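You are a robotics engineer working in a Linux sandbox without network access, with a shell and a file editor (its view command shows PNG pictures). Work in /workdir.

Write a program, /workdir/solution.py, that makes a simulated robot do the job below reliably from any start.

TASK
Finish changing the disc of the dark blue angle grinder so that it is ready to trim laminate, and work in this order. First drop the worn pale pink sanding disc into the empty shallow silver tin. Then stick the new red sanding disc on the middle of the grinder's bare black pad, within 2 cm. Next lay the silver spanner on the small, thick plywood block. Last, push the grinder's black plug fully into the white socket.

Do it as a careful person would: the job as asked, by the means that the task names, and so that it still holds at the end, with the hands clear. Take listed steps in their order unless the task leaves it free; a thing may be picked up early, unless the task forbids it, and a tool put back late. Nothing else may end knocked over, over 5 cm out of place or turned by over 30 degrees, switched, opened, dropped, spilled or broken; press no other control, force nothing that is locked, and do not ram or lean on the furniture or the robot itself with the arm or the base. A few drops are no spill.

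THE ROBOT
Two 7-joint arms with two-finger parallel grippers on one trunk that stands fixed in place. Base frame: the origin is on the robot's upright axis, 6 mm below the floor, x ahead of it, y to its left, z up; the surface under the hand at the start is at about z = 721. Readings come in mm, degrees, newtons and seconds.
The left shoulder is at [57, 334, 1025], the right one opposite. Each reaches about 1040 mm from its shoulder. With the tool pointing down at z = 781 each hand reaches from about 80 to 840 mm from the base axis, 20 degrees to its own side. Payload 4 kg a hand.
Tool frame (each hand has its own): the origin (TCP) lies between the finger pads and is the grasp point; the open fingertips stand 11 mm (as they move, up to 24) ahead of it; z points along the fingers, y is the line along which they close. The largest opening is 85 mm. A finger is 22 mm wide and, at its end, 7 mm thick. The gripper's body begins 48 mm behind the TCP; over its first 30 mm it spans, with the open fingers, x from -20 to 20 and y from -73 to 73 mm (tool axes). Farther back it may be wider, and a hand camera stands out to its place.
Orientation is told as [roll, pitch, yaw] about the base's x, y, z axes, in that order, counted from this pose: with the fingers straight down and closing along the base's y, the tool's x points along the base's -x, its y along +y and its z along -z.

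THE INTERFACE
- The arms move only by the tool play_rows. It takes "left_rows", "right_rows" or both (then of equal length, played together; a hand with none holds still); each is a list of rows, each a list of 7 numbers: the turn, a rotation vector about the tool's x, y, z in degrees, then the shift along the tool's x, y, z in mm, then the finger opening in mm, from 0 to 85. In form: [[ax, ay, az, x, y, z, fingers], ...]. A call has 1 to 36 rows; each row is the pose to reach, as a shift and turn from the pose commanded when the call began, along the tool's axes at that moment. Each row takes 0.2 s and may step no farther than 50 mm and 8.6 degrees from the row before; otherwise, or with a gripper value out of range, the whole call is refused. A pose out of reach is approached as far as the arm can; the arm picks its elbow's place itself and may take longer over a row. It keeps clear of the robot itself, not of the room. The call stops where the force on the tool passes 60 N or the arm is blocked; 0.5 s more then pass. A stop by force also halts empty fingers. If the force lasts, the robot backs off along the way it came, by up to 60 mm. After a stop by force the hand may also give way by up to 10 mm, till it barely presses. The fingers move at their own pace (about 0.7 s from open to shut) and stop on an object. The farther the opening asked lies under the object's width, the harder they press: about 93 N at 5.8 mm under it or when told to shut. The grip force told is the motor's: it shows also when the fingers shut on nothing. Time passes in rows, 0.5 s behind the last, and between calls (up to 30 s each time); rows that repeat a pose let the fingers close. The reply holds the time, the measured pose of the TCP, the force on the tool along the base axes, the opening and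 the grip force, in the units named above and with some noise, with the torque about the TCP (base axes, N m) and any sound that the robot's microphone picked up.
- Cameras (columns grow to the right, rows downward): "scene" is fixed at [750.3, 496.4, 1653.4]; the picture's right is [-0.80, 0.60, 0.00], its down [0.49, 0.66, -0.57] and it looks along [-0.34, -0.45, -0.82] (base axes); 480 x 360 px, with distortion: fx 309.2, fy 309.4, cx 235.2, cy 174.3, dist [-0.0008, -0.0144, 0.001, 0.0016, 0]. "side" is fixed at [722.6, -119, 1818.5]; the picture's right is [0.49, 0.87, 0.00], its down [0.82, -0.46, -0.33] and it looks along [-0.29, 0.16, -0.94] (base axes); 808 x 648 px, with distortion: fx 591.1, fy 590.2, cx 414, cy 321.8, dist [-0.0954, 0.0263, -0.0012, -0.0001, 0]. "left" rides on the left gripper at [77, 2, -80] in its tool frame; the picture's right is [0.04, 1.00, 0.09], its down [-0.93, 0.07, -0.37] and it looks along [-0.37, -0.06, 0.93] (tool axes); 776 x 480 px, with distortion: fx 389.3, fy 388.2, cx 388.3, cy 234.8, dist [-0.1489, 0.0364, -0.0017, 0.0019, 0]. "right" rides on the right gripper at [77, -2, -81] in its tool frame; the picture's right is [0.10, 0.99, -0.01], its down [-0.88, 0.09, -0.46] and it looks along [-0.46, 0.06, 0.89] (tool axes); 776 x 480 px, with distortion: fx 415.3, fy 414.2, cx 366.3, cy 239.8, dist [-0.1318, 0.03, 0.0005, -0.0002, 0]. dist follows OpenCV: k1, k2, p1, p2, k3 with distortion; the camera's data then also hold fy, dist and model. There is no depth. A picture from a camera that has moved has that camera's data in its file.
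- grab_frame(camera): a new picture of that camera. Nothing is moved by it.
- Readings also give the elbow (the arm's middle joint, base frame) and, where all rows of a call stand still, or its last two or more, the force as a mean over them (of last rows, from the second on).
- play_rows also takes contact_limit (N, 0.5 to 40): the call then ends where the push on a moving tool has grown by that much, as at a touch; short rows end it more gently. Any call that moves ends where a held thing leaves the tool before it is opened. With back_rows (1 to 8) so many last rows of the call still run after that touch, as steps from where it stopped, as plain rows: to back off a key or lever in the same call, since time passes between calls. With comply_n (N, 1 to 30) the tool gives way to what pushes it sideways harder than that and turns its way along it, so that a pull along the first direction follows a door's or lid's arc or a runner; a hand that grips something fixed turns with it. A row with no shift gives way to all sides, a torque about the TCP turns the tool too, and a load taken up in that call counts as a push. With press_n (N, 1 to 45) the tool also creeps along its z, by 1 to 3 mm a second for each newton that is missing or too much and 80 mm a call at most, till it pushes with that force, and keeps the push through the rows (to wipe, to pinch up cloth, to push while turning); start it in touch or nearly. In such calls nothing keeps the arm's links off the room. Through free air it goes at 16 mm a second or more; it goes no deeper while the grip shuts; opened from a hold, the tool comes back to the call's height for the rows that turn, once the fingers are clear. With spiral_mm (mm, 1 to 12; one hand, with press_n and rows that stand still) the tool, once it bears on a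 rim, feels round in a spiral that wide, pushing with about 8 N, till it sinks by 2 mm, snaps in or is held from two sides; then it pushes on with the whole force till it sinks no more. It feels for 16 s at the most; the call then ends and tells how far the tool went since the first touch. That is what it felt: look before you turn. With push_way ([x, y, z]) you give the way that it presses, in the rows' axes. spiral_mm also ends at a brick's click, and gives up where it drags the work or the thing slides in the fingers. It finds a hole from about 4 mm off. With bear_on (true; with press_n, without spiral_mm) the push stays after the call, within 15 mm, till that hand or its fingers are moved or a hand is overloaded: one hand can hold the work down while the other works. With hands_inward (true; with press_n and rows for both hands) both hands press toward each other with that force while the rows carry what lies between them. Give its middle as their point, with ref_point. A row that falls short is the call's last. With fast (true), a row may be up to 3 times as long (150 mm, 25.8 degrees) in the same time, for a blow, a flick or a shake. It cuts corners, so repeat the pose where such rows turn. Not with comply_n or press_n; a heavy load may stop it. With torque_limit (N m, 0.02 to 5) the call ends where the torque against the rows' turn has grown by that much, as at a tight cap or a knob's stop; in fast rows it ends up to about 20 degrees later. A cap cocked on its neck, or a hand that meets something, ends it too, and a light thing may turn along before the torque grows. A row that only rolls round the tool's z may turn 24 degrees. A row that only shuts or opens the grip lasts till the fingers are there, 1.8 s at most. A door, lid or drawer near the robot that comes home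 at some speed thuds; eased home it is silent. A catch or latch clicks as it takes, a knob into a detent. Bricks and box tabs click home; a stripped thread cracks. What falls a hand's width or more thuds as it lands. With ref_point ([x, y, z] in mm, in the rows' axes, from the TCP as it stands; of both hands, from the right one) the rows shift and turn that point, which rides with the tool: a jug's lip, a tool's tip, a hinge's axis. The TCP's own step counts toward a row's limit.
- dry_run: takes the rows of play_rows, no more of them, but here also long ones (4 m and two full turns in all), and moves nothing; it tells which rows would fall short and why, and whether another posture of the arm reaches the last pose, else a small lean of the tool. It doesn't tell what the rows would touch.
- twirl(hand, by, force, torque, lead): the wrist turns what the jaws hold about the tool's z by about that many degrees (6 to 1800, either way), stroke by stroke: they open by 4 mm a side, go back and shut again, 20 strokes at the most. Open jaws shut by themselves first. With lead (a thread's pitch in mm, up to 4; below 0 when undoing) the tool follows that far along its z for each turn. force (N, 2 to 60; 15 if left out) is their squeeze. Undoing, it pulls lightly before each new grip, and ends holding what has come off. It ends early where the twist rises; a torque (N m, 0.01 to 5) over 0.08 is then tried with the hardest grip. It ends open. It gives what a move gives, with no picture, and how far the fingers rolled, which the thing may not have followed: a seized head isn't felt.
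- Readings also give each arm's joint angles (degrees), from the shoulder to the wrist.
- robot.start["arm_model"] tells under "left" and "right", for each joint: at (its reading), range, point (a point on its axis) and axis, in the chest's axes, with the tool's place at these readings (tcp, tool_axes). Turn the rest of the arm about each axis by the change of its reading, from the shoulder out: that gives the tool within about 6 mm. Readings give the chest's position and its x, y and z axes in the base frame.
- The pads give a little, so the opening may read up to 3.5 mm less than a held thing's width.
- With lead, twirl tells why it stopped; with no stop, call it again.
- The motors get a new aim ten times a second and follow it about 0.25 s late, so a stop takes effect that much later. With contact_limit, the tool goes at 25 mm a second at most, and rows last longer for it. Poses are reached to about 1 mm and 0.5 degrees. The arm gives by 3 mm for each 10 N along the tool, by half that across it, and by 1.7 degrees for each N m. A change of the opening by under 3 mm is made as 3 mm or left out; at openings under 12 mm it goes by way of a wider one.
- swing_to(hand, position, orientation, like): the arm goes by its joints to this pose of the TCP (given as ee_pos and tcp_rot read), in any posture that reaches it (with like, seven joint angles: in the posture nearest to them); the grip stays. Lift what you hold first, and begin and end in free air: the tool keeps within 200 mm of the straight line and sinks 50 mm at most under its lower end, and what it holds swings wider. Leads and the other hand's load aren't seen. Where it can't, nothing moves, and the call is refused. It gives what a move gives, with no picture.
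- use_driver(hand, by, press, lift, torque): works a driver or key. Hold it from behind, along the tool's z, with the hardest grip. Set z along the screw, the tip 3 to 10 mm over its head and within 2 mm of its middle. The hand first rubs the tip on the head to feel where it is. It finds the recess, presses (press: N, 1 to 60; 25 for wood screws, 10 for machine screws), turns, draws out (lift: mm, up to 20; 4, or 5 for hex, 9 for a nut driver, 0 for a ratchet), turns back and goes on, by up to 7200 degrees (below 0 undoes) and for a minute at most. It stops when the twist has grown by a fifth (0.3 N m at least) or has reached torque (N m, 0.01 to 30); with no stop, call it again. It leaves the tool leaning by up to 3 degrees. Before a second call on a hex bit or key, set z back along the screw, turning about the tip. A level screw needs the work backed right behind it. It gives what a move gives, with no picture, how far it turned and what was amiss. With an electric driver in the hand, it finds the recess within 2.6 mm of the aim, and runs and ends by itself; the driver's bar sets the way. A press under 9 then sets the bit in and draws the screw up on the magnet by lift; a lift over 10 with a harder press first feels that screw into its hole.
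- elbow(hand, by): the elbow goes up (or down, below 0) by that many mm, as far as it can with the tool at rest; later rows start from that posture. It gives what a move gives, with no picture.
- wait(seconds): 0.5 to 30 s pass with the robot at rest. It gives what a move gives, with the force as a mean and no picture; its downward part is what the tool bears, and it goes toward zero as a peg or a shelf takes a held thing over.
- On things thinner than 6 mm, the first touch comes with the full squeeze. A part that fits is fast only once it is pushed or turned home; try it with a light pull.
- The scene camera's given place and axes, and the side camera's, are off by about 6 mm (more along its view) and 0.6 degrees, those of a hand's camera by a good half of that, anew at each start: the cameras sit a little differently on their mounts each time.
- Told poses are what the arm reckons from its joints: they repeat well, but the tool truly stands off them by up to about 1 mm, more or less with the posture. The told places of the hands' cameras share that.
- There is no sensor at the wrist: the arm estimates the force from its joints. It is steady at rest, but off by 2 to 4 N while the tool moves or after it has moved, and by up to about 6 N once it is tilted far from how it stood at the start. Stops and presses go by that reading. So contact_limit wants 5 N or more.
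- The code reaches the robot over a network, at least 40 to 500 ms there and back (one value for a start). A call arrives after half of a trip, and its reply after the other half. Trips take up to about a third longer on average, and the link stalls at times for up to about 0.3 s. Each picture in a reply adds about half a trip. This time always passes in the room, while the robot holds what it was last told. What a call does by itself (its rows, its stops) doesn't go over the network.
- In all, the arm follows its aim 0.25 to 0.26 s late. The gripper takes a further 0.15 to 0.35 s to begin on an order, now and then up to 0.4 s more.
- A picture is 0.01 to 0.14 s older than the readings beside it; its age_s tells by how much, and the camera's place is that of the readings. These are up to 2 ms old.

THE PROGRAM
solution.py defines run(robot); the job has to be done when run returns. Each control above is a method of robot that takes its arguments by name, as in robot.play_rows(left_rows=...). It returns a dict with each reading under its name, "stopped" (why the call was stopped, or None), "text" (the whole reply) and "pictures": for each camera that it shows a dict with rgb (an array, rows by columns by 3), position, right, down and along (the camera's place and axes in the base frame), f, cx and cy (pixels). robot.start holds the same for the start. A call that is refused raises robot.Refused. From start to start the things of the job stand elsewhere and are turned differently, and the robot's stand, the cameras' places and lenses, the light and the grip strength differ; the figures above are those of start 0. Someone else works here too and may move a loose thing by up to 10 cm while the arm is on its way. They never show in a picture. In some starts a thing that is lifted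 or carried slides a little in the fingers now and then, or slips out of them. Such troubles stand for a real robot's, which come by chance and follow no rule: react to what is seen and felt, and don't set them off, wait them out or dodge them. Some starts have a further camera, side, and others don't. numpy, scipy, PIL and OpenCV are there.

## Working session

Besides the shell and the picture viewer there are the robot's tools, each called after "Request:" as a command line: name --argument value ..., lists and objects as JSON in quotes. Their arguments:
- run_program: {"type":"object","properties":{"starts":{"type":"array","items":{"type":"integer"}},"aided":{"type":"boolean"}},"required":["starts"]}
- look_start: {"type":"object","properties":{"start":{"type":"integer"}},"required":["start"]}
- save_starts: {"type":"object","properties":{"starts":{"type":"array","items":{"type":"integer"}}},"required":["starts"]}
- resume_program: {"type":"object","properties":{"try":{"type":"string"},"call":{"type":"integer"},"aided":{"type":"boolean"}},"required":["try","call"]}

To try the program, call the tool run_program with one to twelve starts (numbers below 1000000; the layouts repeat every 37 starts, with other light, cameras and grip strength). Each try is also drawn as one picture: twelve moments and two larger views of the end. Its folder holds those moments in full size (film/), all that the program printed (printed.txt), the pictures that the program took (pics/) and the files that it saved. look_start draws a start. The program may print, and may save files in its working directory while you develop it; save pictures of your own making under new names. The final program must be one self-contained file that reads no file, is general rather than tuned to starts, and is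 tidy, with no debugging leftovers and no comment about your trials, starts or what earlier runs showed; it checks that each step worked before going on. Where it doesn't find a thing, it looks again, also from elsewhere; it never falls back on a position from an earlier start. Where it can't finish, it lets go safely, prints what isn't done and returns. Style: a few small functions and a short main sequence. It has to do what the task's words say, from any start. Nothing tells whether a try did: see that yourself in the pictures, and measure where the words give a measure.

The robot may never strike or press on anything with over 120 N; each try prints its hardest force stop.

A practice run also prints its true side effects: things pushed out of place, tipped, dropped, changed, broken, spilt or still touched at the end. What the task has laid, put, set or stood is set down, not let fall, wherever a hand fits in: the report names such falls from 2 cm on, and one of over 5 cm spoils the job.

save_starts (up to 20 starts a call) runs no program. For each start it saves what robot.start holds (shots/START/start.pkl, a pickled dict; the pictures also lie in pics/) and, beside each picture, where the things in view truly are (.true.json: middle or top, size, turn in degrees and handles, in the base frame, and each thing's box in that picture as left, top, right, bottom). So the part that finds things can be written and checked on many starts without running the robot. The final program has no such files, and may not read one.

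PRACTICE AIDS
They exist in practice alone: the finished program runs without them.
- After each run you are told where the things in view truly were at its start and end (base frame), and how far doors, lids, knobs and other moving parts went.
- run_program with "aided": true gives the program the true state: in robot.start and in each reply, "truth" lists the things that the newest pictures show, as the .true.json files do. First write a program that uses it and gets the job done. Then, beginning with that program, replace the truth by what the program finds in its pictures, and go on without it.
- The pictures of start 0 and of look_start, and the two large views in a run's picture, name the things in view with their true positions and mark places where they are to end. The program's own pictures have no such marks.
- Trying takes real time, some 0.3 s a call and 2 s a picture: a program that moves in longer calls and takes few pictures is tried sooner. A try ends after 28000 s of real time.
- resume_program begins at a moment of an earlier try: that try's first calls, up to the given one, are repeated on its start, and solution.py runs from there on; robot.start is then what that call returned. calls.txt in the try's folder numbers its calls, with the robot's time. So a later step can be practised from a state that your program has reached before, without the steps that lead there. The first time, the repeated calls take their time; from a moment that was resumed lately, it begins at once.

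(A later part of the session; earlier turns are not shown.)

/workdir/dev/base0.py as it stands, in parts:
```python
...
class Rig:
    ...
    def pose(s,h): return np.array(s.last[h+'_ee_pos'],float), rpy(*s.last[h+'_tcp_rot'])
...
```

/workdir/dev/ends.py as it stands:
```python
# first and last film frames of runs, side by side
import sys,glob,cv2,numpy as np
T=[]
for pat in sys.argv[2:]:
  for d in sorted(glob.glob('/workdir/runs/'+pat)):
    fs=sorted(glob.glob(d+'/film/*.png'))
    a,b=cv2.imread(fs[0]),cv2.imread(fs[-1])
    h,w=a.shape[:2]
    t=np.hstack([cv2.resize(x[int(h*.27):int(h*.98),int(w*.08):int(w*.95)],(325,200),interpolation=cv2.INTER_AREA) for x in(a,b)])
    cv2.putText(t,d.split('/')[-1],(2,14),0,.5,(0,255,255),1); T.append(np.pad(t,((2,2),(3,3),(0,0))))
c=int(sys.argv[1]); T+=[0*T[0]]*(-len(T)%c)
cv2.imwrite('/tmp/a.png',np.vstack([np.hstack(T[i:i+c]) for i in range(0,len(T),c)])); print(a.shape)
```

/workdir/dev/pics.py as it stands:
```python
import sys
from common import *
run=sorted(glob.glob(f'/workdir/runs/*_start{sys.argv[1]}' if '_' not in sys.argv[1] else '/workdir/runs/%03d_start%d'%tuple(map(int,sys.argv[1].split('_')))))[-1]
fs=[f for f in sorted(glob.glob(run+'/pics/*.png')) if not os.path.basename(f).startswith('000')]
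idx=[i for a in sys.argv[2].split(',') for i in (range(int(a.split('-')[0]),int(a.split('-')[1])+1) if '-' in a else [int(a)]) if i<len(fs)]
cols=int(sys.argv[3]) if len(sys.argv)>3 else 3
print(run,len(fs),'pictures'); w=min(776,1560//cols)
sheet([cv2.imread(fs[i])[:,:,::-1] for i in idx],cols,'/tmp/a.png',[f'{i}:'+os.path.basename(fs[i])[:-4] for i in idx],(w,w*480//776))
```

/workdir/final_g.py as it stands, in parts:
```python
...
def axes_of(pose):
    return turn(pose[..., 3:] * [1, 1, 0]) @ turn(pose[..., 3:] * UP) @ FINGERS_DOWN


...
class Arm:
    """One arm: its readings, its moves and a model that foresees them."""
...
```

Request:
run_program --starts '[280,317,249,250,251,252,253,254,255,256,257,258]'

```text
start 280: the program ran to its end; ended at 519 s after 202 calls; force stops 0; side effects: none; picture: runs/108_start280/film.png
truly, at the start (base frame, mm): used sanding disc middle [514.0, -62.0, 812.0], turned 91.0 degrees; shallow tin middle [719.0, 10.0, 725.0], turned 13.0 degrees; new coarse disc middle [502.0, 119.0, 772.0], turned 91.0 degrees; grinder pad face top [668.0, 397.0, 795.0], turned 91.0 degrees; spanner middle [745.0, 100.0, 705.0], turned 167.0 degrees; plywood block middle [418.0, 249.0, 709.0], turned -153.0 degrees; grinder plug middle [410.0, -200.0, 721.0], turned -24.0 degrees; socket middle [385.0, -347.0, 730.0], turned 91.0 degrees; glue spreader middle [592.0, 251.0, 965.0], turned 176.0 degrees; cut-off glue bottle middle [592.0, 251.0, 833.0], turned 151.0 degrees; small wax polish tin middle [502.0, 119.0, 736.0], turned 91.0 degrees; wood stain tin middle [533.0, -56.0, 756.0], turned 91.0 degrees; claw hammer middle [546.0, -345.0, 715.0], turned 98.0 degrees; grinder switch middle [578.0,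 364.0, 729.0], slid to 0.0 (shut 0.0, open 10.0); grinder cord middle [377.0, 282.0, 709.0]; grinder pad middle [668.0, 397.0, 789.0], turned to 0.0 degrees (shut 0.0, open 360.0)
truly, at the end (base frame, mm): used sanding disc middle [724.0, 11.0, 706.0], turned 70.0 degrees; shallow tin middle [719.0, 10.0, 725.0], turned 13.0 degrees; new coarse disc middle [671.0, 396.0, 795.0], turned 31.0 degrees; grinder pad face top [668.0, 397.0, 795.0], turned 91.0 degrees; spanner middle [419.0, 243.0, 721.0], turned -157.0 degrees; plywood block middle [417.0, 248.0, 709.0], turned -153.0 degrees; grinder plug middle [385.0, -347.0, 744.0], turned -89.0 degrees; socket middle [385.0, -347.0, 730.0], turned 91.0 degrees; glue spreader middle [592.0, 251.0, 965.0], turned 176.0 degrees; cut-off glue bottle middle [592.0, 251.0, 833.0], turned 151.0 degrees; grinder pad middle [668.0, 397.0, 789.0], turned to -0.1 degrees (shut 0.0, open 360.0); angle grinder middle [556.0, 394.0, 735.0], turned 1.0 degrees
truly, parts that move: grinder switch slides from 0 (shut) to 10 (open) mm: 0 at the start, 0 to 0 on the way, 0 at the end; grinder pad turns from 0 (shut) to 360 (open) degrees: 0 at the start, -0.1 to 0 on the way, -0.1 at the end

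start 317: the program ran to its end; ended at 1039 s after 588 calls; force stops 0; side effects: disc coarse tipped; disc coarse was dropped, not set down; picture: runs/108_start317/film.png
truly, at the start (base frame, mm): used sanding disc middle [514.0, -62.0, 812.0], turned 91.0 degrees; shallow tin middle [719.0, 10.0, 725.0], turned 13.0 degrees; new coarse disc middle [502.0, 119.0, 772.0], turned 91.0 degrees; grinder pad face top [668.0, 397.0, 795.0], turned 91.0 degrees; spanner middle [745.0, 100.0, 705.0], turned 167.0 degrees; plywood block middle [418.0, 249.0, 709.0], turned -153.0 degrees; grinder plug middle [410.0, -200.0, 721.0], turned -24.0 degrees; socket middle [385.0, -347.0, 730.0], turned 91.0 degrees; glue spreader middle [592.0, 251.0, 965.0], turned 176.0 degrees; cut-off glue bottle middle [592.0, 251.0, 833.0], turned 151.0 degrees; wood stain tin middle [533.0, -56.0, 756.0], turned 91.0 degrees; claw hammer middle [546.0, -345.0, 715.0], turned 98.0 degrees; laminate chip middle [624.0, -242.0, 702.0], turned 169.0 degrees; small wax polish tin middle [502.0, 119.0, 736.0], turned 91.0 degrees; amber screw tub middle [748.0, -208.0, 738.0], turned 123.0 degrees; grinder pad middle [668.0, 397.0, 789.0], turned to 0.0 degrees (shut 0.0, open 360.0)
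truly, at the end (base frame, mm): used sanding disc middle [714.0, 9.0, 706.0], turned 82.0 degrees; shallow tin middle [719.0, 10.0, 725.0], turned 13.0 degrees; new coarse disc middle [414.0, 118.0, 702.0], turned 174.0 degrees; grinder pad face top [668.0, 397.0, 795.0], turned 91.0 degrees; spanner middle [745.0, 100.0, 705.0], turned 167.0 degrees; plywood block middle [418.0, 249.0, 709.0], turned -153.0 degrees; grinder plug middle [410.0, -200.0, 721.0], turned -24.0 degrees; socket middle [385.0, -347.0, 730.0], turned 91.0 degrees; glue spreader middle [592.0, 251.0, 965.0], turned 176.0 degrees; cut-off glue bottle middle [592.0, 251.0, 833.0], turned 151.0 degrees; grinder pad middle [668.0, 397.0, 789.0], turned to 0.0 degrees (shut 0.0, open 360.0); angle grinder middle [556.0, 394.0, 735.0], turned 1.0 degrees
truly, parts that move: grinder pad turns from 0 (shut) to 360 (open) degrees: 0 at the start, 0 to 0 on the way, 0 at the end; grinder switch slides from 0 (shut) to 10 (open) mm: 0 at the start, 0 to 0 on the way, 0 at the end
Not done: new disc onto the pad, spanner onto the block, plug into the socket (the new disc is not to be found).

start 249: the program ran to its end; ended at 437 s after 189 calls; force stops 0; side effects: none; picture: runs/108_start249/film.png
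truly, at the start (base frame, mm): used sanding disc middle [507.0, -33.0, 817.0], turned 85.0 degrees; shallow tin middle [714.0, -61.0, 730.0], turned 22.0 degrees; new coarse disc middle [514.0, 150.0, 771.0], turned 85.0 degrees; grinder pad face top [711.0, 412.0, 800.0], turned 85.0 degrees; spanner middle [608.0, 57.0, 709.0], turned 0.0 degrees; plywood block middle [469.0, 310.0, 714.0], turned -9.0 degrees; grinder plug middle [386.0, -68.0, 726.0], turned 54.0 degrees; socket middle [348.0, -307.0, 735.0], turned 85.0 degrees; glue spreader middle [619.0, 262.0, 965.0], turned 108.0 degrees; wood stain tin middle [527.0, -30.0, 761.0], turned 85.0 degrees; cut-off glue bottle middle [619.0, 262.0, 835.0], turned 83.0 degrees; claw hammer middle [509.0, -322.0, 719.0], turned 92.0 degrees; laminate chip middle [600.0, -229.0, 706.0], turned -176.0 degrees; grinder cord middle [439.0, 332.0, 714.0]; small wax polish tin middle [514.0, 150.0, 738.0], turned 85.0 degrees; amber screw tub middle [750.0, -194.0, 743.0], turned 121.0 degrees
truly, at the end (base frame, mm): used sanding disc middle [717.0, -61.0, 710.0], turned 44.0 degrees; shallow tin middle [714.0, -61.0, 730.0], turned 22.0 degrees; new coarse disc middle [711.0, 415.0, 801.0], turned 125.0 degrees; grinder pad face top [711.0, 412.0, 800.0], turned 85.0 degrees; spanner middle [468.0, 311.0, 725.0], turned -8.0 degrees; plywood block middle [469.0, 310.0, 714.0], turned -9.0 degrees; grinder plug middle [348.0, -307.0, 749.0], turned 85.0 degrees; socket middle [348.0, -307.0, 735.0], turned 85.0 degrees; glue spreader middle [619.0, 262.0, 965.0], turned 108.0 degrees; cut-off glue bottle middle [619.0, 262.0, 835.0], turned 83.0 degrees
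truly, parts that move: grinder pad turns from 0 (shut) to 360 (open) degrees: 0 at the start, -0.2 to 0 on the way, -0.2 at the end; grinder switch slides from 0 (shut) to 10 (open) mm: 0 at the start, 0 to 0 on the way, 0 at the end

start 250: the program ran to its end; ended at 463 s after 190 calls; force stops 0; side effects: none; picture: runs/108_start250/film.png
truly, at the start (base frame, mm): used sanding disc middle [503.0, -158.0, 820.0], turned 88.0 degrees; shallow tin middle [751.0, -26.0, 732.0], turned 176.0 degrees; new coarse disc middle [499.0, 27.0, 773.0], turned 88.0 degrees; grinder pad face top [682.0, 300.0, 803.0], turned 88.0 degrees; spanner middle [651.0, -13.0, 711.0], turned 78.0 degrees; plywood block middle [515.0, 187.0, 716.0], turned 178.0 degrees; grinder plug middle [427.0, -268.0, 728.0], turned 103.0 degrees; socket middle [358.0, -442.0, 737.0], turned 88.0 degrees; glue spreader middle [661.0, 169.0, 961.0], turned 137.0 degrees; wood stain tin middle [523.0, -154.0, 763.0], turned 88.0 degrees; cut-off glue bottle middle [661.0, 169.0, 834.0], turned 112.0 degrees; claw hammer middle [522.0, -448.0, 721.0], turned 95.0 degrees; small wax polish tin middle [499.0, 27.0, 740.0], turned 88.0 degrees; grinder cord middle [436.0, 215.0, 716.0]; laminate chip middle [610.0, -343.0, 708.0], turned 173.0 degrees; grinder switch middle [589.0, 271.0, 736.0], slid to 0.0 (shut 0.0, open 10.0)
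truly, at the end (base frame, mm): used sanding disc middle [756.0, -27.0, 712.0], turned 99.0 degrees; shallow tin middle [751.0, -26.0, 732.0], turned 176.0 degrees; new coarse disc middle [682.0, 297.0, 803.0], turned 38.0 degrees; grinder pad face top [682.0, 300.0, 803.0], turned 88.0 degrees; spanner middle [513.0, 188.0, 729.0], turned -1.0 degrees; plywood block middle [515.0, 187.0, 716.0], turned 178.0 degrees; grinder plug middle [358.0, -442.0, 751.0], turned 88.0 degrees; socket middle [358.0, -442.0, 737.0], turned 88.0 degrees; glue spreader middle [661.0, 169.0, 961.0], turned 137.0 degrees; claw hammer middle [522.0, -448.0, 721.0], turned 95.0 degrees
truly, parts that move: grinder switch slides from 0 (shut) to 10 (open) mm: 0 at the start, 0 to 0 on the way, 0 at the end; grinder pad turns from 0 (shut) to 360 (open) degrees: 0 at the start, -0.1 to 0 on the way, -0.1 at the end

start 251: the program ran to its end; ended at 590 s after 220 calls; force stops 0; side effects: none; picture: runs/108_start251/film.png
truly, at the start (base frame, mm): used sanding disc middle [579.0, -149.0, 902.0], turned 94.0 degrees; shallow tin middle [829.0, -69.0, 805.0], turned -106.0 degrees; new coarse disc middle [557.0, 51.0, 857.0], turned 94.0 degrees; grinder pad face top [729.0, 367.0, 883.0], turned 94.0 degrees; spanner middle [793.0, 74.0, 783.0], turned -152.0 degrees; plywood block middle [431.0, 124.0, 788.0], turned -90.0 degrees; grinder plug middle [458.0, -212.0, 801.0], turned -5.0 degrees; socket middle [451.0, -473.0, 812.0], turned 94.0 degrees; glue spreader middle [687.0, 179.0, 1060.0], turned 111.0 degrees; wood stain tin middle [601.0, -143.0, 840.0], turned 94.0 degrees; claw hammer middle [631.0, -463.0, 794.0], turned 100.0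 degrees; cut-off glue bottle middle [687.0, 179.0, 919.0], turned 86.0 degrees; grinder cord middle [424.0, 233.0, 787.0]; small wax polish tin middle [557.0, 51.0, 817.0], turned 94.0 degrees; laminate chip middle [720.0, -348.0, 780.0], turned -148.0 degrees; amber screw tub middle [786.0, -309.0, 820.0], turned 130.0 degrees
truly, at the end (base frame, mm): used sanding disc middle [830.0, -69.0, 784.0], turned 103.0 degrees; shallow tin middle [830.0, -69.0, 805.0], turned -106.0 degrees; new coarse disc middle [730.0, 366.0, 884.0], turned 44.0 degrees; grinder pad face top [729.0, 367.0, 883.0], turned 93.0 degrees; spanner middle [432.0, 120.0, 801.0], turned -90.0 degrees; plywood block middle [431.0, 124.0, 788.0], turned -90.0 degrees; grinder plug middle [451.0, -473.0, 826.0], turned -86.0 degrees; socket middle [451.0, -473.0, 812.0], turned 94.0 degrees; angle grinder middle [604.0, 360.0, 817.0], turned 4.0 degrees; glue spreader middle [687.0, 179.0, 1060.0], turned 111.0 degrees; claw hammer middle [631.0, -463.0, 794.0], turned 100.0 degrees; grinder switch middle [631.0, 326.0, 810.0], slid to 0.0 (shut 0.0, open 11.0); grinder pad middle [729.0, 367.0, 876.0], turned to -0.4 degrees (shut 0.0, open 360.0); flat file middle [652.0, 445.0, 781.0], turned -173.0 degrees; grinder cord middle [410.0, 206.0, 784.0]
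truly, parts that move: grinder switch slides from 0 (shut) to 11 (open) mm: 0 at the start, 0 to 0 on the way, 0 at the end; grinder pad turns from 0 (shut) to 360 (open) degrees: 0 at the start, -1 to 0.2 on the way, -0.4 at the end; spindle lock button slides from 0 (shut) to 4 (open) mm: -0 at the start, -0 to -0 on the way, -0 at the end

start 252: the program ran to its end; ended at 573 s after 216 calls; force stops 0; side effects: none; picture: runs/108_start252/film.png
truly, at the start (base frame, mm): used sanding disc middle [535.0, -236.0, 909.0], turned 85.0 degrees; shallow tin middle [812.0, -288.0, 811.0], turned 155.0 degrees; new coarse disc middle [543.0, -31.0, 857.0], turned 85.0 degrees; grinder pad face top [763.0, 262.0, 890.0], turned 85.0 degrees; spanner middle [754.0, -68.0, 788.0], turned 41.0 degrees; plywood block middle [544.0, 123.0, 793.0], turned 158.0 degrees; grinder plug middle [510.0, -351.0, 801.0], turned 127.0 degrees; socket middle [358.0, -545.0, 818.0], turned 85.0 degrees; glue spreader middle [713.0, 58.0, 1089.0], turned 100.0 degrees; wood stain tin middle [558.0, -233.0, 846.0], turned 85.0 degrees; small wax polish tin middle [543.0, -31.0, 820.0], turned 85.0 degrees; cut-off glue bottle middle [713.0, 58.0, 936.0], turned 75.0 degrees; grinder cord middle [431.0, 202.0, 790.0]; claw hammer middle [539.0, -561.0, 800.0], turned 92.0 degrees; grinder switch middle [658.0, 236.0, 815.0], slid to 0.0 (shut 0.0, open 12.0); angle grinder middle [636.0, 273.0, 822.0], turned -5.0 degrees
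truly, at the end (base frame, mm): used sanding disc middle [819.0, -291.0, 789.0], turned 124.0 degrees; shallow tin middle [812.0, -288.0, 811.0], turned 155.0 degrees; new coarse disc middle [764.0, 264.0, 890.0], turned 145.0 degrees; grinder pad face top [763.0, 262.0, 890.0], turned 85.0 degrees; spanner middle [543.0, 124.0, 806.0], turned -22.0 degrees; plywood block middle [545.0, 123.0, 793.0], turned 158.0 degrees; grinder plug middle [358.0, -545.0, 832.0], turned 85.0 degrees; socket middle [358.0, -545.0, 818.0], turned 85.0 degrees; claw hammer middle [539.0, -561.0, 800.0], turned 92.0 degrees; wood stain tin middle [558.0, -233.0, 846.0], turned 85.0 degrees; laminate chip middle [653.0, -466.0, 784.0], turned 48.0 degrees; amber screw tub middle [723.0, -403.0, 826.0], turned 130.0 degrees
truly, parts that move: grinder switch slides from 0 (shut) to 12 (open) mm: 0 at the start, 0 to 0 on the way, 0 at the end; grinder pad turns from 0 (shut) to 360 (open) degrees: 0 at the start, -0.2 to 0 on the way, -0.2 at the end

start 253: the program ran to its end; ended at 456 s after 191 calls; force stops 0; side effects: none; picture: runs/108_start253/film.png
truly, at the start (base frame, mm): used sanding disc middle [530.0, -142.0, 822.0], turned 86.0 degrees; shallow tin middle [740.0, -144.0, 734.0], turned -15.0 degrees; new coarse disc middle [535.0, 42.0, 777.0], turned 86.0 degrees; grinder pad face top [730.0, 305.0, 805.0], turned 86.0 degrees; spanner middle [696.0, -47.0, 714.0], turned -163.0 degrees; plywood block middle [541.0, 185.0, 718.0], turned -147.0 degrees; grinder plug middle [412.0, -208.0, 730.0], turned -111.0 degrees; socket middle [372.0, -418.0, 740.0], turned 86.0 degrees; glue spreader middle [680.0, 128.0, 952.0], turned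 76.0 degrees; wood stain tin middle [549.0, -139.0, 766.0], turned 86.0 degrees; cut-off glue bottle middle [680.0, 128.0, 831.0], turned 51.0 degrees; claw hammer middle [536.0, -432.0, 725.0], turned 93.0 degrees; amber screw tub middle [673.0, -283.0, 747.0], turned 134.0 degrees; grinder cord middle [416.0, 198.0, 713.0]; grinder switch middle [636.0, 281.0, 738.0], slid to 0.0 (shut 0.0, open 10.0); laminate chip middle [631.0, -337.0, 711.0], turned 152.0 degrees
truly, at the end (base frame, mm): used sanding disc middle [741.0, -144.0, 715.0], turned 95.0 degrees; shallow tin middle [740.0, -144.0, 734.0], turned -15.0 degrees; new coarse disc middle [731.0, 306.0, 806.0], turned 138.0 degrees; grinder pad face top [730.0, 305.0, 805.0], turned 87.0 degrees; spanner middle [541.0, 183.0, 730.0], turned -146.0 degrees; plywood block middle [541.0, 185.0, 718.0], turned -147.0 degrees; grinder plug middle [372.0, -418.0, 753.0], turned -94.0 degrees; socket middle [372.0, -418.0, 740.0], turned 86.0 degrees
truly, parts that move: grinder switch slides from 0 (shut) to 10 (open) mm: 0 at the start, 0 to 0 on the way, 0 at the end; grinder pad turns from 0 (shut) to 360 (open) degrees: 0 at the start, 0 to 1.6 on the way, 1.5 at the end

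start 254: the program ran to its end; ended at 488 s after 188 calls; force stops 0; side effects: none; picture: runs/108_start254/film.png
truly, at the start (base frame, mm): used sanding disc middle [501.0, -59.0, 795.0], turned 95.0 degrees; shallow tin middle [669.0, -63.0, 709.0], turned 84.0 degrees; new coarse disc middle [477.0, 119.0, 748.0], turned 95.0 degrees; grinder pad face top [623.0, 405.0, 778.0], turned 95.0 degrees; spanner middle [631.0, 110.0, 689.0], turned -134.0 degrees; plywood block middle [411.0, 240.0, 694.0], turned -107.0 degrees; grinder plug middle [362.0, -151.0, 702.0], turned -78.0 degrees; socket middle [392.0, -350.0, 714.0], turned 95.0 degrees; glue spreader middle [626.0, 249.0, 932.0], turned 167.0 degrees; cut-off glue bottle middle [626.0, 249.0, 809.0], turned 142.0 degrees; grinder pad middle [623.0, 405.0, 773.0], turned to 0.0 degrees (shut 0.0, open 360.0); grinder switch middle [536.0, 366.0, 713.0], slid to 0.0 (shut 0.0, open 10.0); angle grinder middle [512.0, 395.0, 719.0], turned 5.0 degrees; wood stain tin middle [519.0, -53.0, 740.0], turned 95.0 degrees; laminate chip middle [672.0, 240.0, 686.0], turned -87.0 degrees; small wax polish tin middle [477.0, 119.0, 716.0], turned 95.0 degrees
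truly, at the end (base frame, mm): used sanding disc middle [665.0, -60.0, 690.0], turned 44.0 degrees; shallow tin middle [669.0, -63.0, 709.0], turned 84.0 degrees; new coarse disc middle [626.0, 404.0, 779.0], turned 46.0 degrees; grinder pad face top [623.0, 405.0, 778.0], turned 95.0 degrees; spanner middle [412.0, 235.0, 706.0], turned -105.0 degrees; plywood block middle [411.0, 241.0, 694.0], turned -106.0 degrees; grinder plug middle [392.0, -350.0, 728.0], turned -85.0 degrees; socket middle [392.0, -350.0, 714.0], turned 95.0 degrees; glue spreader middle [626.0, 249.0, 932.0], turned 167.0 degrees; grinder pad middle [623.0, 405.0, 773.0], turned to -0.2 degrees (shut 0.0, open 360.0); angle grinder middle [512.0, 395.0, 719.0], turned 5.0 degrees
truly, parts that move: grinder pad turns from 0 (shut) to 360 (open) degrees: 0 at the start, -0.2 to 0 on the way, -0.2 at the end; grinder switch slides from 0 (shut) to 10 (open) mm: 0 at the start, 0 to 0 on the way, 0 at the end

start 255: the program ran to its end; ended at 493 s after 189 calls; force stops 0; side effects: none; picture: runs/108_start255/film.png
truly, at the start (base frame, mm): used sanding disc middle [530.0, -159.0, 831.0], turned 85.0 degrees; shallow tin middle [682.0, -178.0, 741.0], turned 83.0 degrees; new coarse disc middle [537.0, 28.0, 788.0], turned 85.0 degrees; grinder pad face top [737.0, 297.0, 813.0], turned 85.0 degrees; spanner middle [643.0, -24.0, 720.0], turned 53.0 degrees; plywood block middle [420.0, 33.0, 725.0], turned -78.0 degrees; grinder plug middle [446.0, -96.0, 737.0], turned -140.0 degrees; socket middle [369.0, -440.0, 747.0], turned 85.0 degrees; glue spreader middle [685.0, 132.0, 996.0], turned 158.0 degrees; cut-off glue bottle middle [685.0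, 132.0, 856.0], turned 133.0 degrees; small wax polish tin middle [537.0, 28.0, 752.0], turned 85.0 degrees; wood stain tin middle [551.0, -156.0, 773.0], turned 85.0 degrees; grinder switch middle [640.0, 272.0, 746.0], slid to 0.0 (shut 0.0, open 11.0); claw hammer middle [536.0, -455.0, 731.0], turned 92.0 degrees; angle grinder middle [621.0, 306.0, 752.0], turned -5.0 degrees; grinder pad middle [737.0, 297.0, 807.0], turned to 0.0 degrees (shut 0.0, open 360.0)
truly, at the end (base frame, mm): used sanding disc middle [685.0, -181.0, 721.0], turned 51.0 degrees; shallow tin middle [682.0, -178.0, 741.0], turned 83.0 degrees; new coarse disc middle [737.0, 295.0, 814.0], turned 36.0 degrees; grinder pad face top [737.0, 297.0, 813.0], turned 86.0 degrees; spanner middle [420.0, 35.0, 738.0], turned 103.0 degrees; plywood block middle [420.0, 33.0, 725.0], turned -78.0 degrees; grinder plug middle [369.0, -440.0, 761.0], turned -94.0 degrees; socket middle [369.0, -440.0, 747.0], turned 85.0 degrees; claw hammer middle [536.0, -455.0, 731.0], turned 92.0 degrees
truly, parts that move: grinder switch slides from 0 (shut) to 11 (open) mm: 0 at the start, 0 to 0 on the way, 0 at the end; grinder pad turns from 0 (shut) to 360 (open) degrees: 0 at the start, 0 to 0.1 on the way, 0.1 at the end

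start 256: the program ran to its end; ended at 483 s after 196 calls; force stops 0; side effects: none; picture: runs/108_start256/film.png
truly, at the start (base frame, mm): used sanding disc middle [529.0, -202.0, 832.0], turned 85.0 degrees; shallow tin middle [766.0, -244.0, 742.0], turned 68.0 degrees; new coarse disc middle [537.0, -13.0, 788.0], turned 85.0 degrees; grinder pad face top [740.0, 256.0, 814.0], turned 85.0 degrees; spanner middle [773.0, -48.0, 720.0], turned -4.0 degrees; plywood block middle [423.0, 89.0, 725.0], turned 100.0 degrees; grinder plug middle [404.0, -187.0, 738.0], turned 137.0 degrees; socket middle [364.0, -483.0, 747.0], turned 85.0 degrees; glue spreader middle [638.0, 140.0, 997.0], turned 110.0 degrees; cut-off glue bottle middle [638.0, 140.0, 856.0], turned 85.0 degrees; small wax polish tin middle [537.0, -13.0, 752.0], turned 85.0 degrees; wood stain tin middle [549.0, -198.0, 774.0], turned 85.0 degrees; claw hammer middle [530.0, -499.0, 731.0], turned 92.0 degrees; amber screw tub middle [674.0, -392.0, 755.0], turned 79.0 degrees; grinder switch middle [643.0, 232.0, 746.0], slid to 0.0 (shut 0.0, open 11.0); laminate chip middle [624.0, -420.0, 717.0], turned -176.0 degrees
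truly, at the end (base frame, mm): used sanding disc middle [766.0, -242.0, 721.0], turned 105.0 degrees; shallow tin middle [766.0, -244.0, 742.0], turned 68.0 degrees; new coarse disc middle [745.0, 252.0, 815.0], turned 114.0 degrees; grinder pad face top [740.0, 256.0, 814.0], turned 85.0 degrees; spanner middle [421.0, 89.0, 737.0], turned 101.0 degrees; plywood block middle [423.0, 89.0, 725.0], turned 100.0 degrees; grinder plug middle [364.0, -483.0, 761.0], turned 85.0 degrees; socket middle [364.0, -483.0, 747.0], turned 85.0 degrees; glue spreader middle [638.0, 140.0, 997.0], turned 110.0 degrees; claw hammer middle [530.0, -499.0, 731.0], turned 92.0 degrees
truly, parts that move: grinder switch slides from 0 (shut) to 11 (open) mm: 0 at the start, 0 to 0 on the way, 0 at the end; grinder pad turns from 0 (shut) to 360 (open) degrees: -0 at the start, -0 to 0.1 on the way, 0.1 at the end

start 257: the program ran to its end; ended at 560 s after 210 calls; force stops 0; side effects: none; picture: runs/108_start257/film.png
truly, at the start (base frame, mm): used sanding disc middle [499.0, -199.0, 907.0], turned 88.0 degrees; shallow tin middle [749.0, -230.0, 809.0], turned 42.0 degrees; new coarse disc middle [498.0, 6.0, 860.0], turned 88.0 degrees; grinder pad face top [706.0, 309.0, 888.0], turned 88.0 degrees; spanner middle [705.0, 5.0, 786.0], turned -101.0 degrees; plywood block middle [401.0, 175.0, 791.0], turned 18.0 degrees; grinder plug middle [471.0, -310.0, 805.0], turned -36.0 degrees; socket middle [335.0, -515.0, 816.0], turned 88.0 degrees; glue spreader middle [662.0, 131.0, 1047.0], turned 69.0 degrees; cut-off glue bottle middle [662.0, 131.0, 914.0], turned 44.0 degrees; claw hammer middle [517.0, -524.0, 798.0], turned 95.0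 degrees; small wax polish tin middle [498.0, 6.0, 821.0], turned 88.0 degrees; wood stain tin middle [522.0, -195.0, 844.0], turned 88.0 degrees; grinder cord middle [374.0, 205.0, 791.0]; laminate chip middle [628.0, -416.0, 783.0], turned -164.0 degrees; grinder switch middle [601.0, 278.0, 814.0], slid to 0.0 (shut 0.0, open 12.0)
truly, at the end (base frame, mm): used sanding disc middle [753.0, -227.0, 787.0], turned 105.0 degrees; shallow tin middle [749.0, -230.0, 809.0], turned 42.0 degrees; new coarse disc middle [705.0, 310.0, 889.0], turned 148.0 degrees; grinder pad face top [706.0, 309.0, 888.0], turned 88.0 degrees; spanner middle [399.0, 171.0, 804.0], turned -162.0 degrees; plywood block middle [400.0, 175.0, 791.0], turned 18.0 degrees; grinder plug middle [335.0, -515.0, 830.0], turned -92.0 degrees; socket middle [335.0, -515.0, 816.0], turned 88.0 degrees; claw hammer middle [517.0, -524.0, 798.0], turned 95.0 degrees; angle grinder middle [578.0, 314.0, 821.0], turned -2.0 degrees; flat file middle [636.0, 396.0, 784.0], turned -179.0 degrees; laminate chip middle [628.0, -416.0, 783.0], turned -164.0 degrees; grinder pad middle [706.0, 309.0, 882.0], turned to 0.3 degrees (shut 0.0, open 360.0); wood stain tin middle [522.0, -195.0, 844.0], turned 88.0 degrees; grinder switch middle [601.0, 278.0, 814.0], slid to 0.0 (shut 0.0, open 12.0); glue spreader middle [662.0, 131.0, 1047.0], turned 69.0 degrees
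truly, parts that move: grinder switch slides from 0 (shut) to 12 (open) mm: 0 at the start, 0 to 0 on the way, 0 at the end; grinder pad turns from 0 (shut) to 360 (open) degrees: 0 at the start, 0 to 0.3 on the way, 0.3 at the end

start 258: the program ran to its end; ended at 470 s after 192 calls; force stops 0; side effects: none; picture: runs/108_start258/film.png
truly, at the start (base frame, mm): used sanding disc middle [524.0, -139.0, 831.0], turned 89.0 degrees; shallow tin middle [730.0, -153.0, 743.0], turned -78.0 degrees; new coarse disc middle [518.0, 46.0, 786.0], turned 89.0 degrees; grinder pad face top [700.0, 323.0, 814.0], turned 89.0 degrees; spanner middle [636.0, 28.0, 722.0], turned 41.0 degrees; plywood block middle [447.0, 187.0, 727.0], turned 119.0 degrees; grinder plug middle [434.0, -290.0, 739.0], turned 147.0 degrees; socket middle [381.0, -426.0, 748.0], turned 89.0 degrees; glue spreader middle [680.0, 203.0, 977.0], turned 146.0 degrees; wood stain tin middle [543.0, -135.0, 774.0], turned 89.0 degrees; cut-off glue bottle middle [680.0, 203.0, 848.0], turned 121.0 degrees; claw hammer middle [546.0, -431.0, 732.0], turned 96.0 degrees; grinder switch middle [606.0, 293.0, 747.0], slid to 0.0 (shut 0.0, open 10.0); small wax polish tin middle [518.0, 46.0, 752.0], turned 89.0 degrees; grinder pad middle [700.0, 323.0, 808.0], turned to 0.0 degrees (shut 0.0, open 360.0); angle grinder middle [585.0, 326.0, 753.0], turned -1.0 degrees
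truly, at the end (base frame, mm): used sanding disc middle [732.0, -154.0, 723.0], turned 100.0 degrees; shallow tin middle [730.0, -153.0, 743.0], turned -78.0 degrees; new coarse disc middle [704.0, 322.0, 815.0], turned 28.0 degrees; grinder pad face top [700.0, 323.0, 814.0], turned 89.0 degrees; spanner middle [450.0, 185.0, 738.0], turned 120.0 degrees; plywood block middle [447.0, 187.0, 727.0], turned 119.0 degrees; grinder plug middle [381.0, -426.0, 762.0], turned 89.0 degrees; socket middle [381.0, -426.0, 748.0], turned 89.0 degrees; glue spreader middle [680.0, 203.0, 977.0], turned 146.0 degrees
truly, parts that move: grinder switch slides from 0 (shut) to 10 (open) mm: 0 at the start, 0 to 0 on the way, 0 at the end; grinder pad turns from 0 (shut) to 360 (open) degrees: 0 at the start, -0.1 to 0 on the way, -0.1 at the end
```

```bash
cd /workdir/dev && python3 pics.py 108_317 24-39 4; sed -n 66,112p ../runs/108_start317/calls.txt; ls ../runs/108_start317/pics | grep png | sed -n 26,44p | tr '\n' ' '
```

```text
/workdir/runs/108_start317 262 pictures
66 141.3 s play_rows
67 145.4 s play_rows
68 145.6 s grab_frame
69 151.6 s play_rows
70 151.8 s grab_frame
71 155.5 s play_rows
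72 155.6 s grab_frame
73 159.4 s play_rows
74 159.6 s grab_frame
75 163.4 s play_rows
76 163.5 s grab_frame
77 167.7 s play_rows
78 167.8 s grab_frame
79 169.7 s play_rows
80 173.8 s play_rows
81 173.9 s grab_frame
82 175.4 s play_rows
83 177.2 s play_rows
84 179.3 s play_rows
85 180.5 s play_rows
86 182.4 s play_rows
87 183.6 s play_rows
88 185.6 s play_rows
89 187.3 s play_rows
90 191.7 s play_rows
91 192.9 s play_rows
92 194.9 s play_rows
93 196.8 s play_rows
94 199.6 s play_rows
95 199.8 s grab_frame
96 203.9 s play_rows
97 204.0 s grab_frame
98 207.8 s play_rows
99 208.0 s grab_frame
100 212.1 s play_rows
101 214.3 s play_rows
102 214.4 s grab_frame
103 216.4 s play_rows
104 216.5 s grab_frame
105 218.2 s play_rows
106 218.3 s grab_frame
107 221.3 s play_rows
108 221.5 s grab_frame
109 223.6 s play_rows
110 223.7 s grab_frame
111 226.6 s play_rows
112 226.8 s grab_frame
064_left.png 076_left.png 079_left.png 085_left.png 087_left.png 090_left.png 092_left.png 094_left.png 097_left.png 100_left.png 117_left.png 119_left.png 121_left.png 125_left.png 127_left.png 129_left.png 131_left.png 134_left.png 136_left.png 
```

View /tmp/a.png

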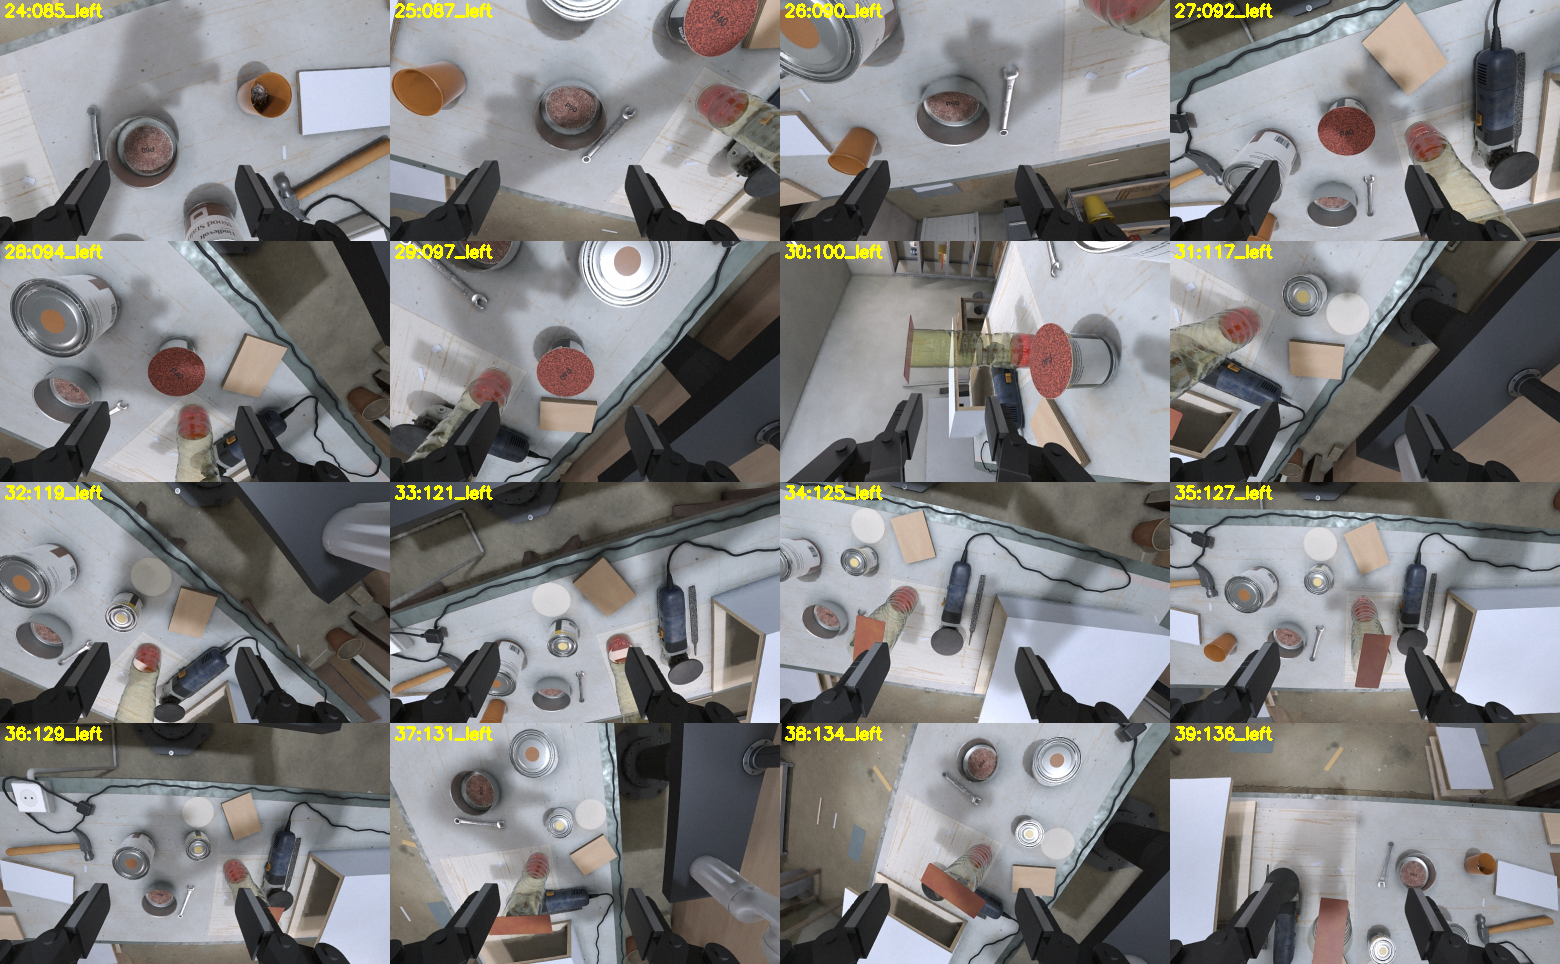

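View /workdir/runs/108_start317/film.png

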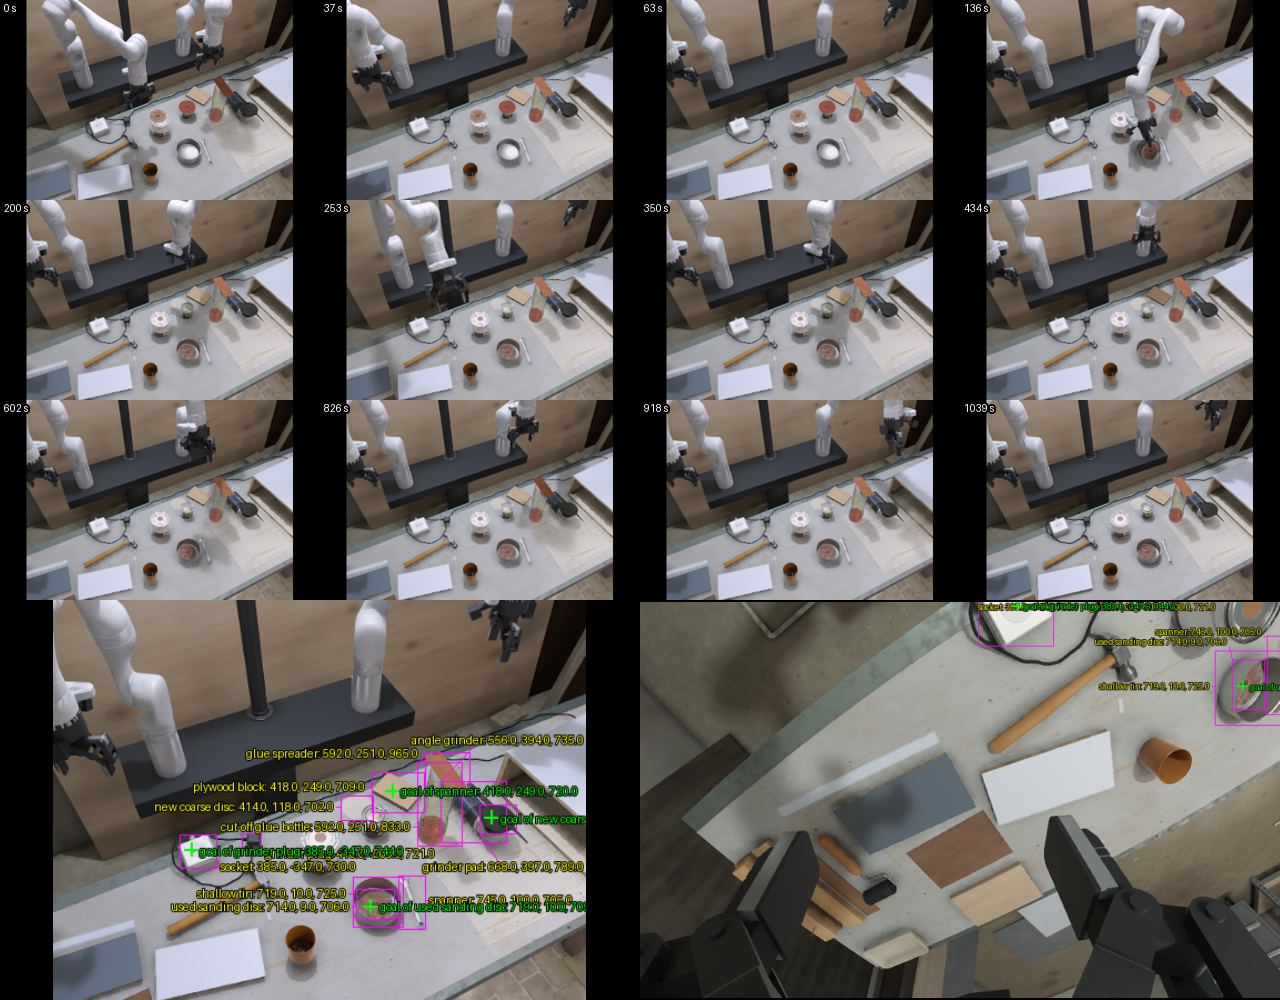

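```bash
cd /workdir && cat > /tmp/diag.txt <<'E'


def run(robot):
    arm = Arm(robot, "left"); s = robot.start
    print('pose', arm.pose.round(1).tolist(), 'w', arm.width, 'F', s['left_ft_force'], 'grip', s['left_grasp_force'], 'stopped:', s.get('stopped'), 'heard:', s.get('heard'))
    for cam in ('left', 'scene'):
        r = robot.grab_frame(camera=cam)
        for t in r.get('truth') or []:
            if 'coarse' in t['name']:
                print(cam, t['centre'], t.get('tilt'), 'in tool', ((np.array(t['centre']) - arm.pose[:3]) @ axes_of(arm.pose)).round(1).tolist(), t['size'])
E
cat final_g.py /tmp/diag.txt > solution.py
```

```text
(no output)
```

Request:
resume_program --try "108_start317" --call 89 --aided true

```text
start 317: the program ran to its end; ended at 188 s after 2 calls; force stops 0; side effects: disc coarse is still touched; picture: runs/109_start317/film.png
truly, at the start (base frame, mm): used sanding disc middle [514.0, -62.0, 812.0], turned 91.0 degrees; shallow tin middle [719.0, 10.0, 725.0], turned 13.0 degrees; new coarse disc middle [502.0, 119.0, 772.0], turned 91.0 degrees; grinder pad face top [668.0, 397.0, 795.0], turned 91.0 degrees; spanner middle [745.0, 100.0, 705.0], turned 167.0 degrees; plywood block middle [418.0, 249.0, 709.0], turned -153.0 degrees; grinder plug middle [410.0, -200.0, 721.0], turned -24.0 degrees; socket middle [385.0, -347.0, 730.0], turned 91.0 degrees; glue spreader middle [592.0, 251.0, 965.0], turned 176.0 degrees; cut-off glue bottle middle [592.0, 251.0, 833.0], turned 151.0 degrees; wood stain tin middle [533.0, -56.0, 756.0], turned 91.0 degrees; claw hammer middle [546.0, -345.0, 715.0], turned 98.0 degrees; laminate chip middle [624.0, -242.0, 702.0], turned 169.0 degrees; small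 wax polish tin middle [502.0, 119.0, 736.0], turned 91.0 degrees; amber screw tub middle [748.0, -208.0, 738.0], turned 123.0 degrees; grinder pad middle [668.0, 397.0, 789.0], turned to 0.0 degrees (shut 0.0, open 360.0)
truly, at the end (base frame, mm): used sanding disc middle [714.0, 9.0, 706.0], turned 82.0 degrees; shallow tin middle [719.0, 10.0, 725.0], turned 13.0 degrees; new coarse disc middle [493.0, 110.0, 838.0], turned 91.0 degrees; grinder pad face top [668.0, 397.0, 795.0], turned 91.0 degrees; spanner middle [745.0, 100.0, 705.0], turned 167.0 degrees; plywood block middle [418.0, 249.0, 709.0], turned -153.0 degrees; grinder plug middle [410.0, -200.0, 721.0], turned -24.0 degrees; socket middle [385.0, -347.0, 730.0], turned 91.0 degrees; small wax polish tin middle [503.0, 121.0, 736.0], turned 91.0 degrees; wood stain tin middle [533.0, -56.0, 756.0], turned 91.0 degrees; cut-off glue bottle middle [592.0, 251.0, 833.0], turned 151.0 degrees; glue spreader middle [592.0, 251.0, 965.0], turned 176.0 degrees; grinder cord middle [377.0, 282.0, 709.0]; grinder switch middle [578.0, 364.0, 729.0], slid to 0.0 (shut 0.0, open 10.0); laminate chip middle [723.0, 247.0, 702.0], turned -124.0 degrees; angle grinder middle [556.0, 394.0, 735.0], turned 1.0 degrees
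truly, parts that move: grinder pad turns from 0 (shut) to 360 (open) degrees: 0 at the start, 0 to 0 on the way, 0 at the end; grinder switch slides from 0 (shut) to 10 (open) mm: 0 at the start, 0 to 0 on the way, 0 at the end
pose [457.7, 81.5, 842.0, 54.9, -65.2, 130.1] w 1.3 F [-3.8, 2.0, 3.9] grip 60.9 stopped: None heard: None
left [493.0, 110.0, 838.0] 5 in tool [0.9, 0.2, 45.5] [93.0, 93.0, 1.0]
scene [493.0, 110.0, 838.0] 5 in tool [0.9, 0.2, 45.5] [93.0, 93.0, 1.0]
```

Request:
resume_program --try "108_start317" --call 90 --aided true

```text
start 317: the program ran to its end; ended at 192 s after 2 calls; force stops 0; side effects: disc coarse was dropped, not set down; picture: runs/110_start317/film.png
truly, at the start (base frame, mm): used sanding disc middle [514.0, -62.0, 812.0], turned 91.0 degrees; shallow tin middle [719.0, 10.0, 725.0], turned 13.0 degrees; new coarse disc middle [502.0, 119.0, 772.0], turned 91.0 degrees; grinder pad face top [668.0, 397.0, 795.0], turned 91.0 degrees; spanner middle [745.0, 100.0, 705.0], turned 167.0 degrees; plywood block middle [418.0, 249.0, 709.0], turned -153.0 degrees; grinder plug middle [410.0, -200.0, 721.0], turned -24.0 degrees; socket middle [385.0, -347.0, 730.0], turned 91.0 degrees; glue spreader middle [592.0, 251.0, 965.0], turned 176.0 degrees; cut-off glue bottle middle [592.0, 251.0, 833.0], turned 151.0 degrees; wood stain tin middle [533.0, -56.0, 756.0], turned 91.0 degrees; claw hammer middle [546.0, -345.0, 715.0], turned 98.0 degrees; laminate chip middle [624.0, -242.0, 702.0], turned 169.0 degrees; small wax polish tin middle [502.0, 119.0, 736.0], turned 91.0 degrees; amber screw tub middle [748.0, -208.0, 738.0], turned 123.0 degrees; grinder pad middle [668.0, 397.0, 789.0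], turned to 0.0 degrees (shut 0.0, open 360.0)
truly, at the end (base frame, mm): used sanding disc middle [714.0, 9.0, 706.0], turned 82.0 degrees; shallow tin middle [719.0, 10.0, 725.0], turned 13.0 degrees; new coarse disc middle [347.0, 54.0, 707.0], turned 87.0 degrees; grinder pad face top [668.0, 397.0, 795.0], turned 91.0 degrees; spanner middle [745.0, 100.0, 705.0], turned 167.0 degrees; plywood block middle [418.0, 249.0, 709.0], turned -153.0 degrees; grinder plug middle [410.0, -200.0, 721.0], turned -24.0 degrees; socket middle [385.0, -347.0, 730.0], turned 91.0 degrees; small wax polish tin middle [503.0, 121.0, 736.0], turned 91.0 degrees; grinder cord middle [377.0, 282.0, 709.0]; cut-off glue bottle middle [592.0, 251.0, 833.0], turned 151.0 degrees; glue spreader middle [592.0, 251.0, 965.0], turned 176.0 degrees; wood stain tin middle [533.0, -56.0, 756.0], turned 91.0 degrees; grinder switch middle [578.0, 364.0, 729.0], slid to 0.0 (shut 0.0, open 10.0); angle grinder middle [556.0, 394.0, 735.0], turned 1.0 degrees; grinder pad middle [668.0, 397.0, 789.0], turned to 0.0 degrees (shut 0.0, open 360.0)
truly, parts that move: grinder pad turns from 0 (shut) to 360 (open) degrees: 0 at the start, 0 to 0 on the way, 0 at the end; grinder switch slides from 0 (shut) to 10 (open) mm: 0 at the start, 0 to 0 on the way, 0 at the end
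pose [380.2, 145.3, 883.5, -0.3, -0.1, 118.5] w 0.0 F [-1.2, 0.8, 0.9] grip 55.1 stopped: stopped in row 16 (left hand): the held thing left the tool; the commanded pose is now the measured one heard: thud
left [347.0, 54.0, 707.0] 6 in tool [63.5, 72.7, 176.8] [93.0, 93.0, 1.0]
scene [347.0, 54.0, 707.0] 6 in tool [63.5, 72.7, 176.8] [93.0, 93.0, 1.0]
```

```bash
cd /workdir && cp final_g.py solution.py; ls runs/109*/pics runs/110*/pics | grep -v json; python3 dev/ends.py 3 '108*'
```

```text
runs/109_start317/pics:
112_left.png
113_scene.png

runs/110_start317/pics:
113_left.png
114_scene.png
(400, 640, 3)
```

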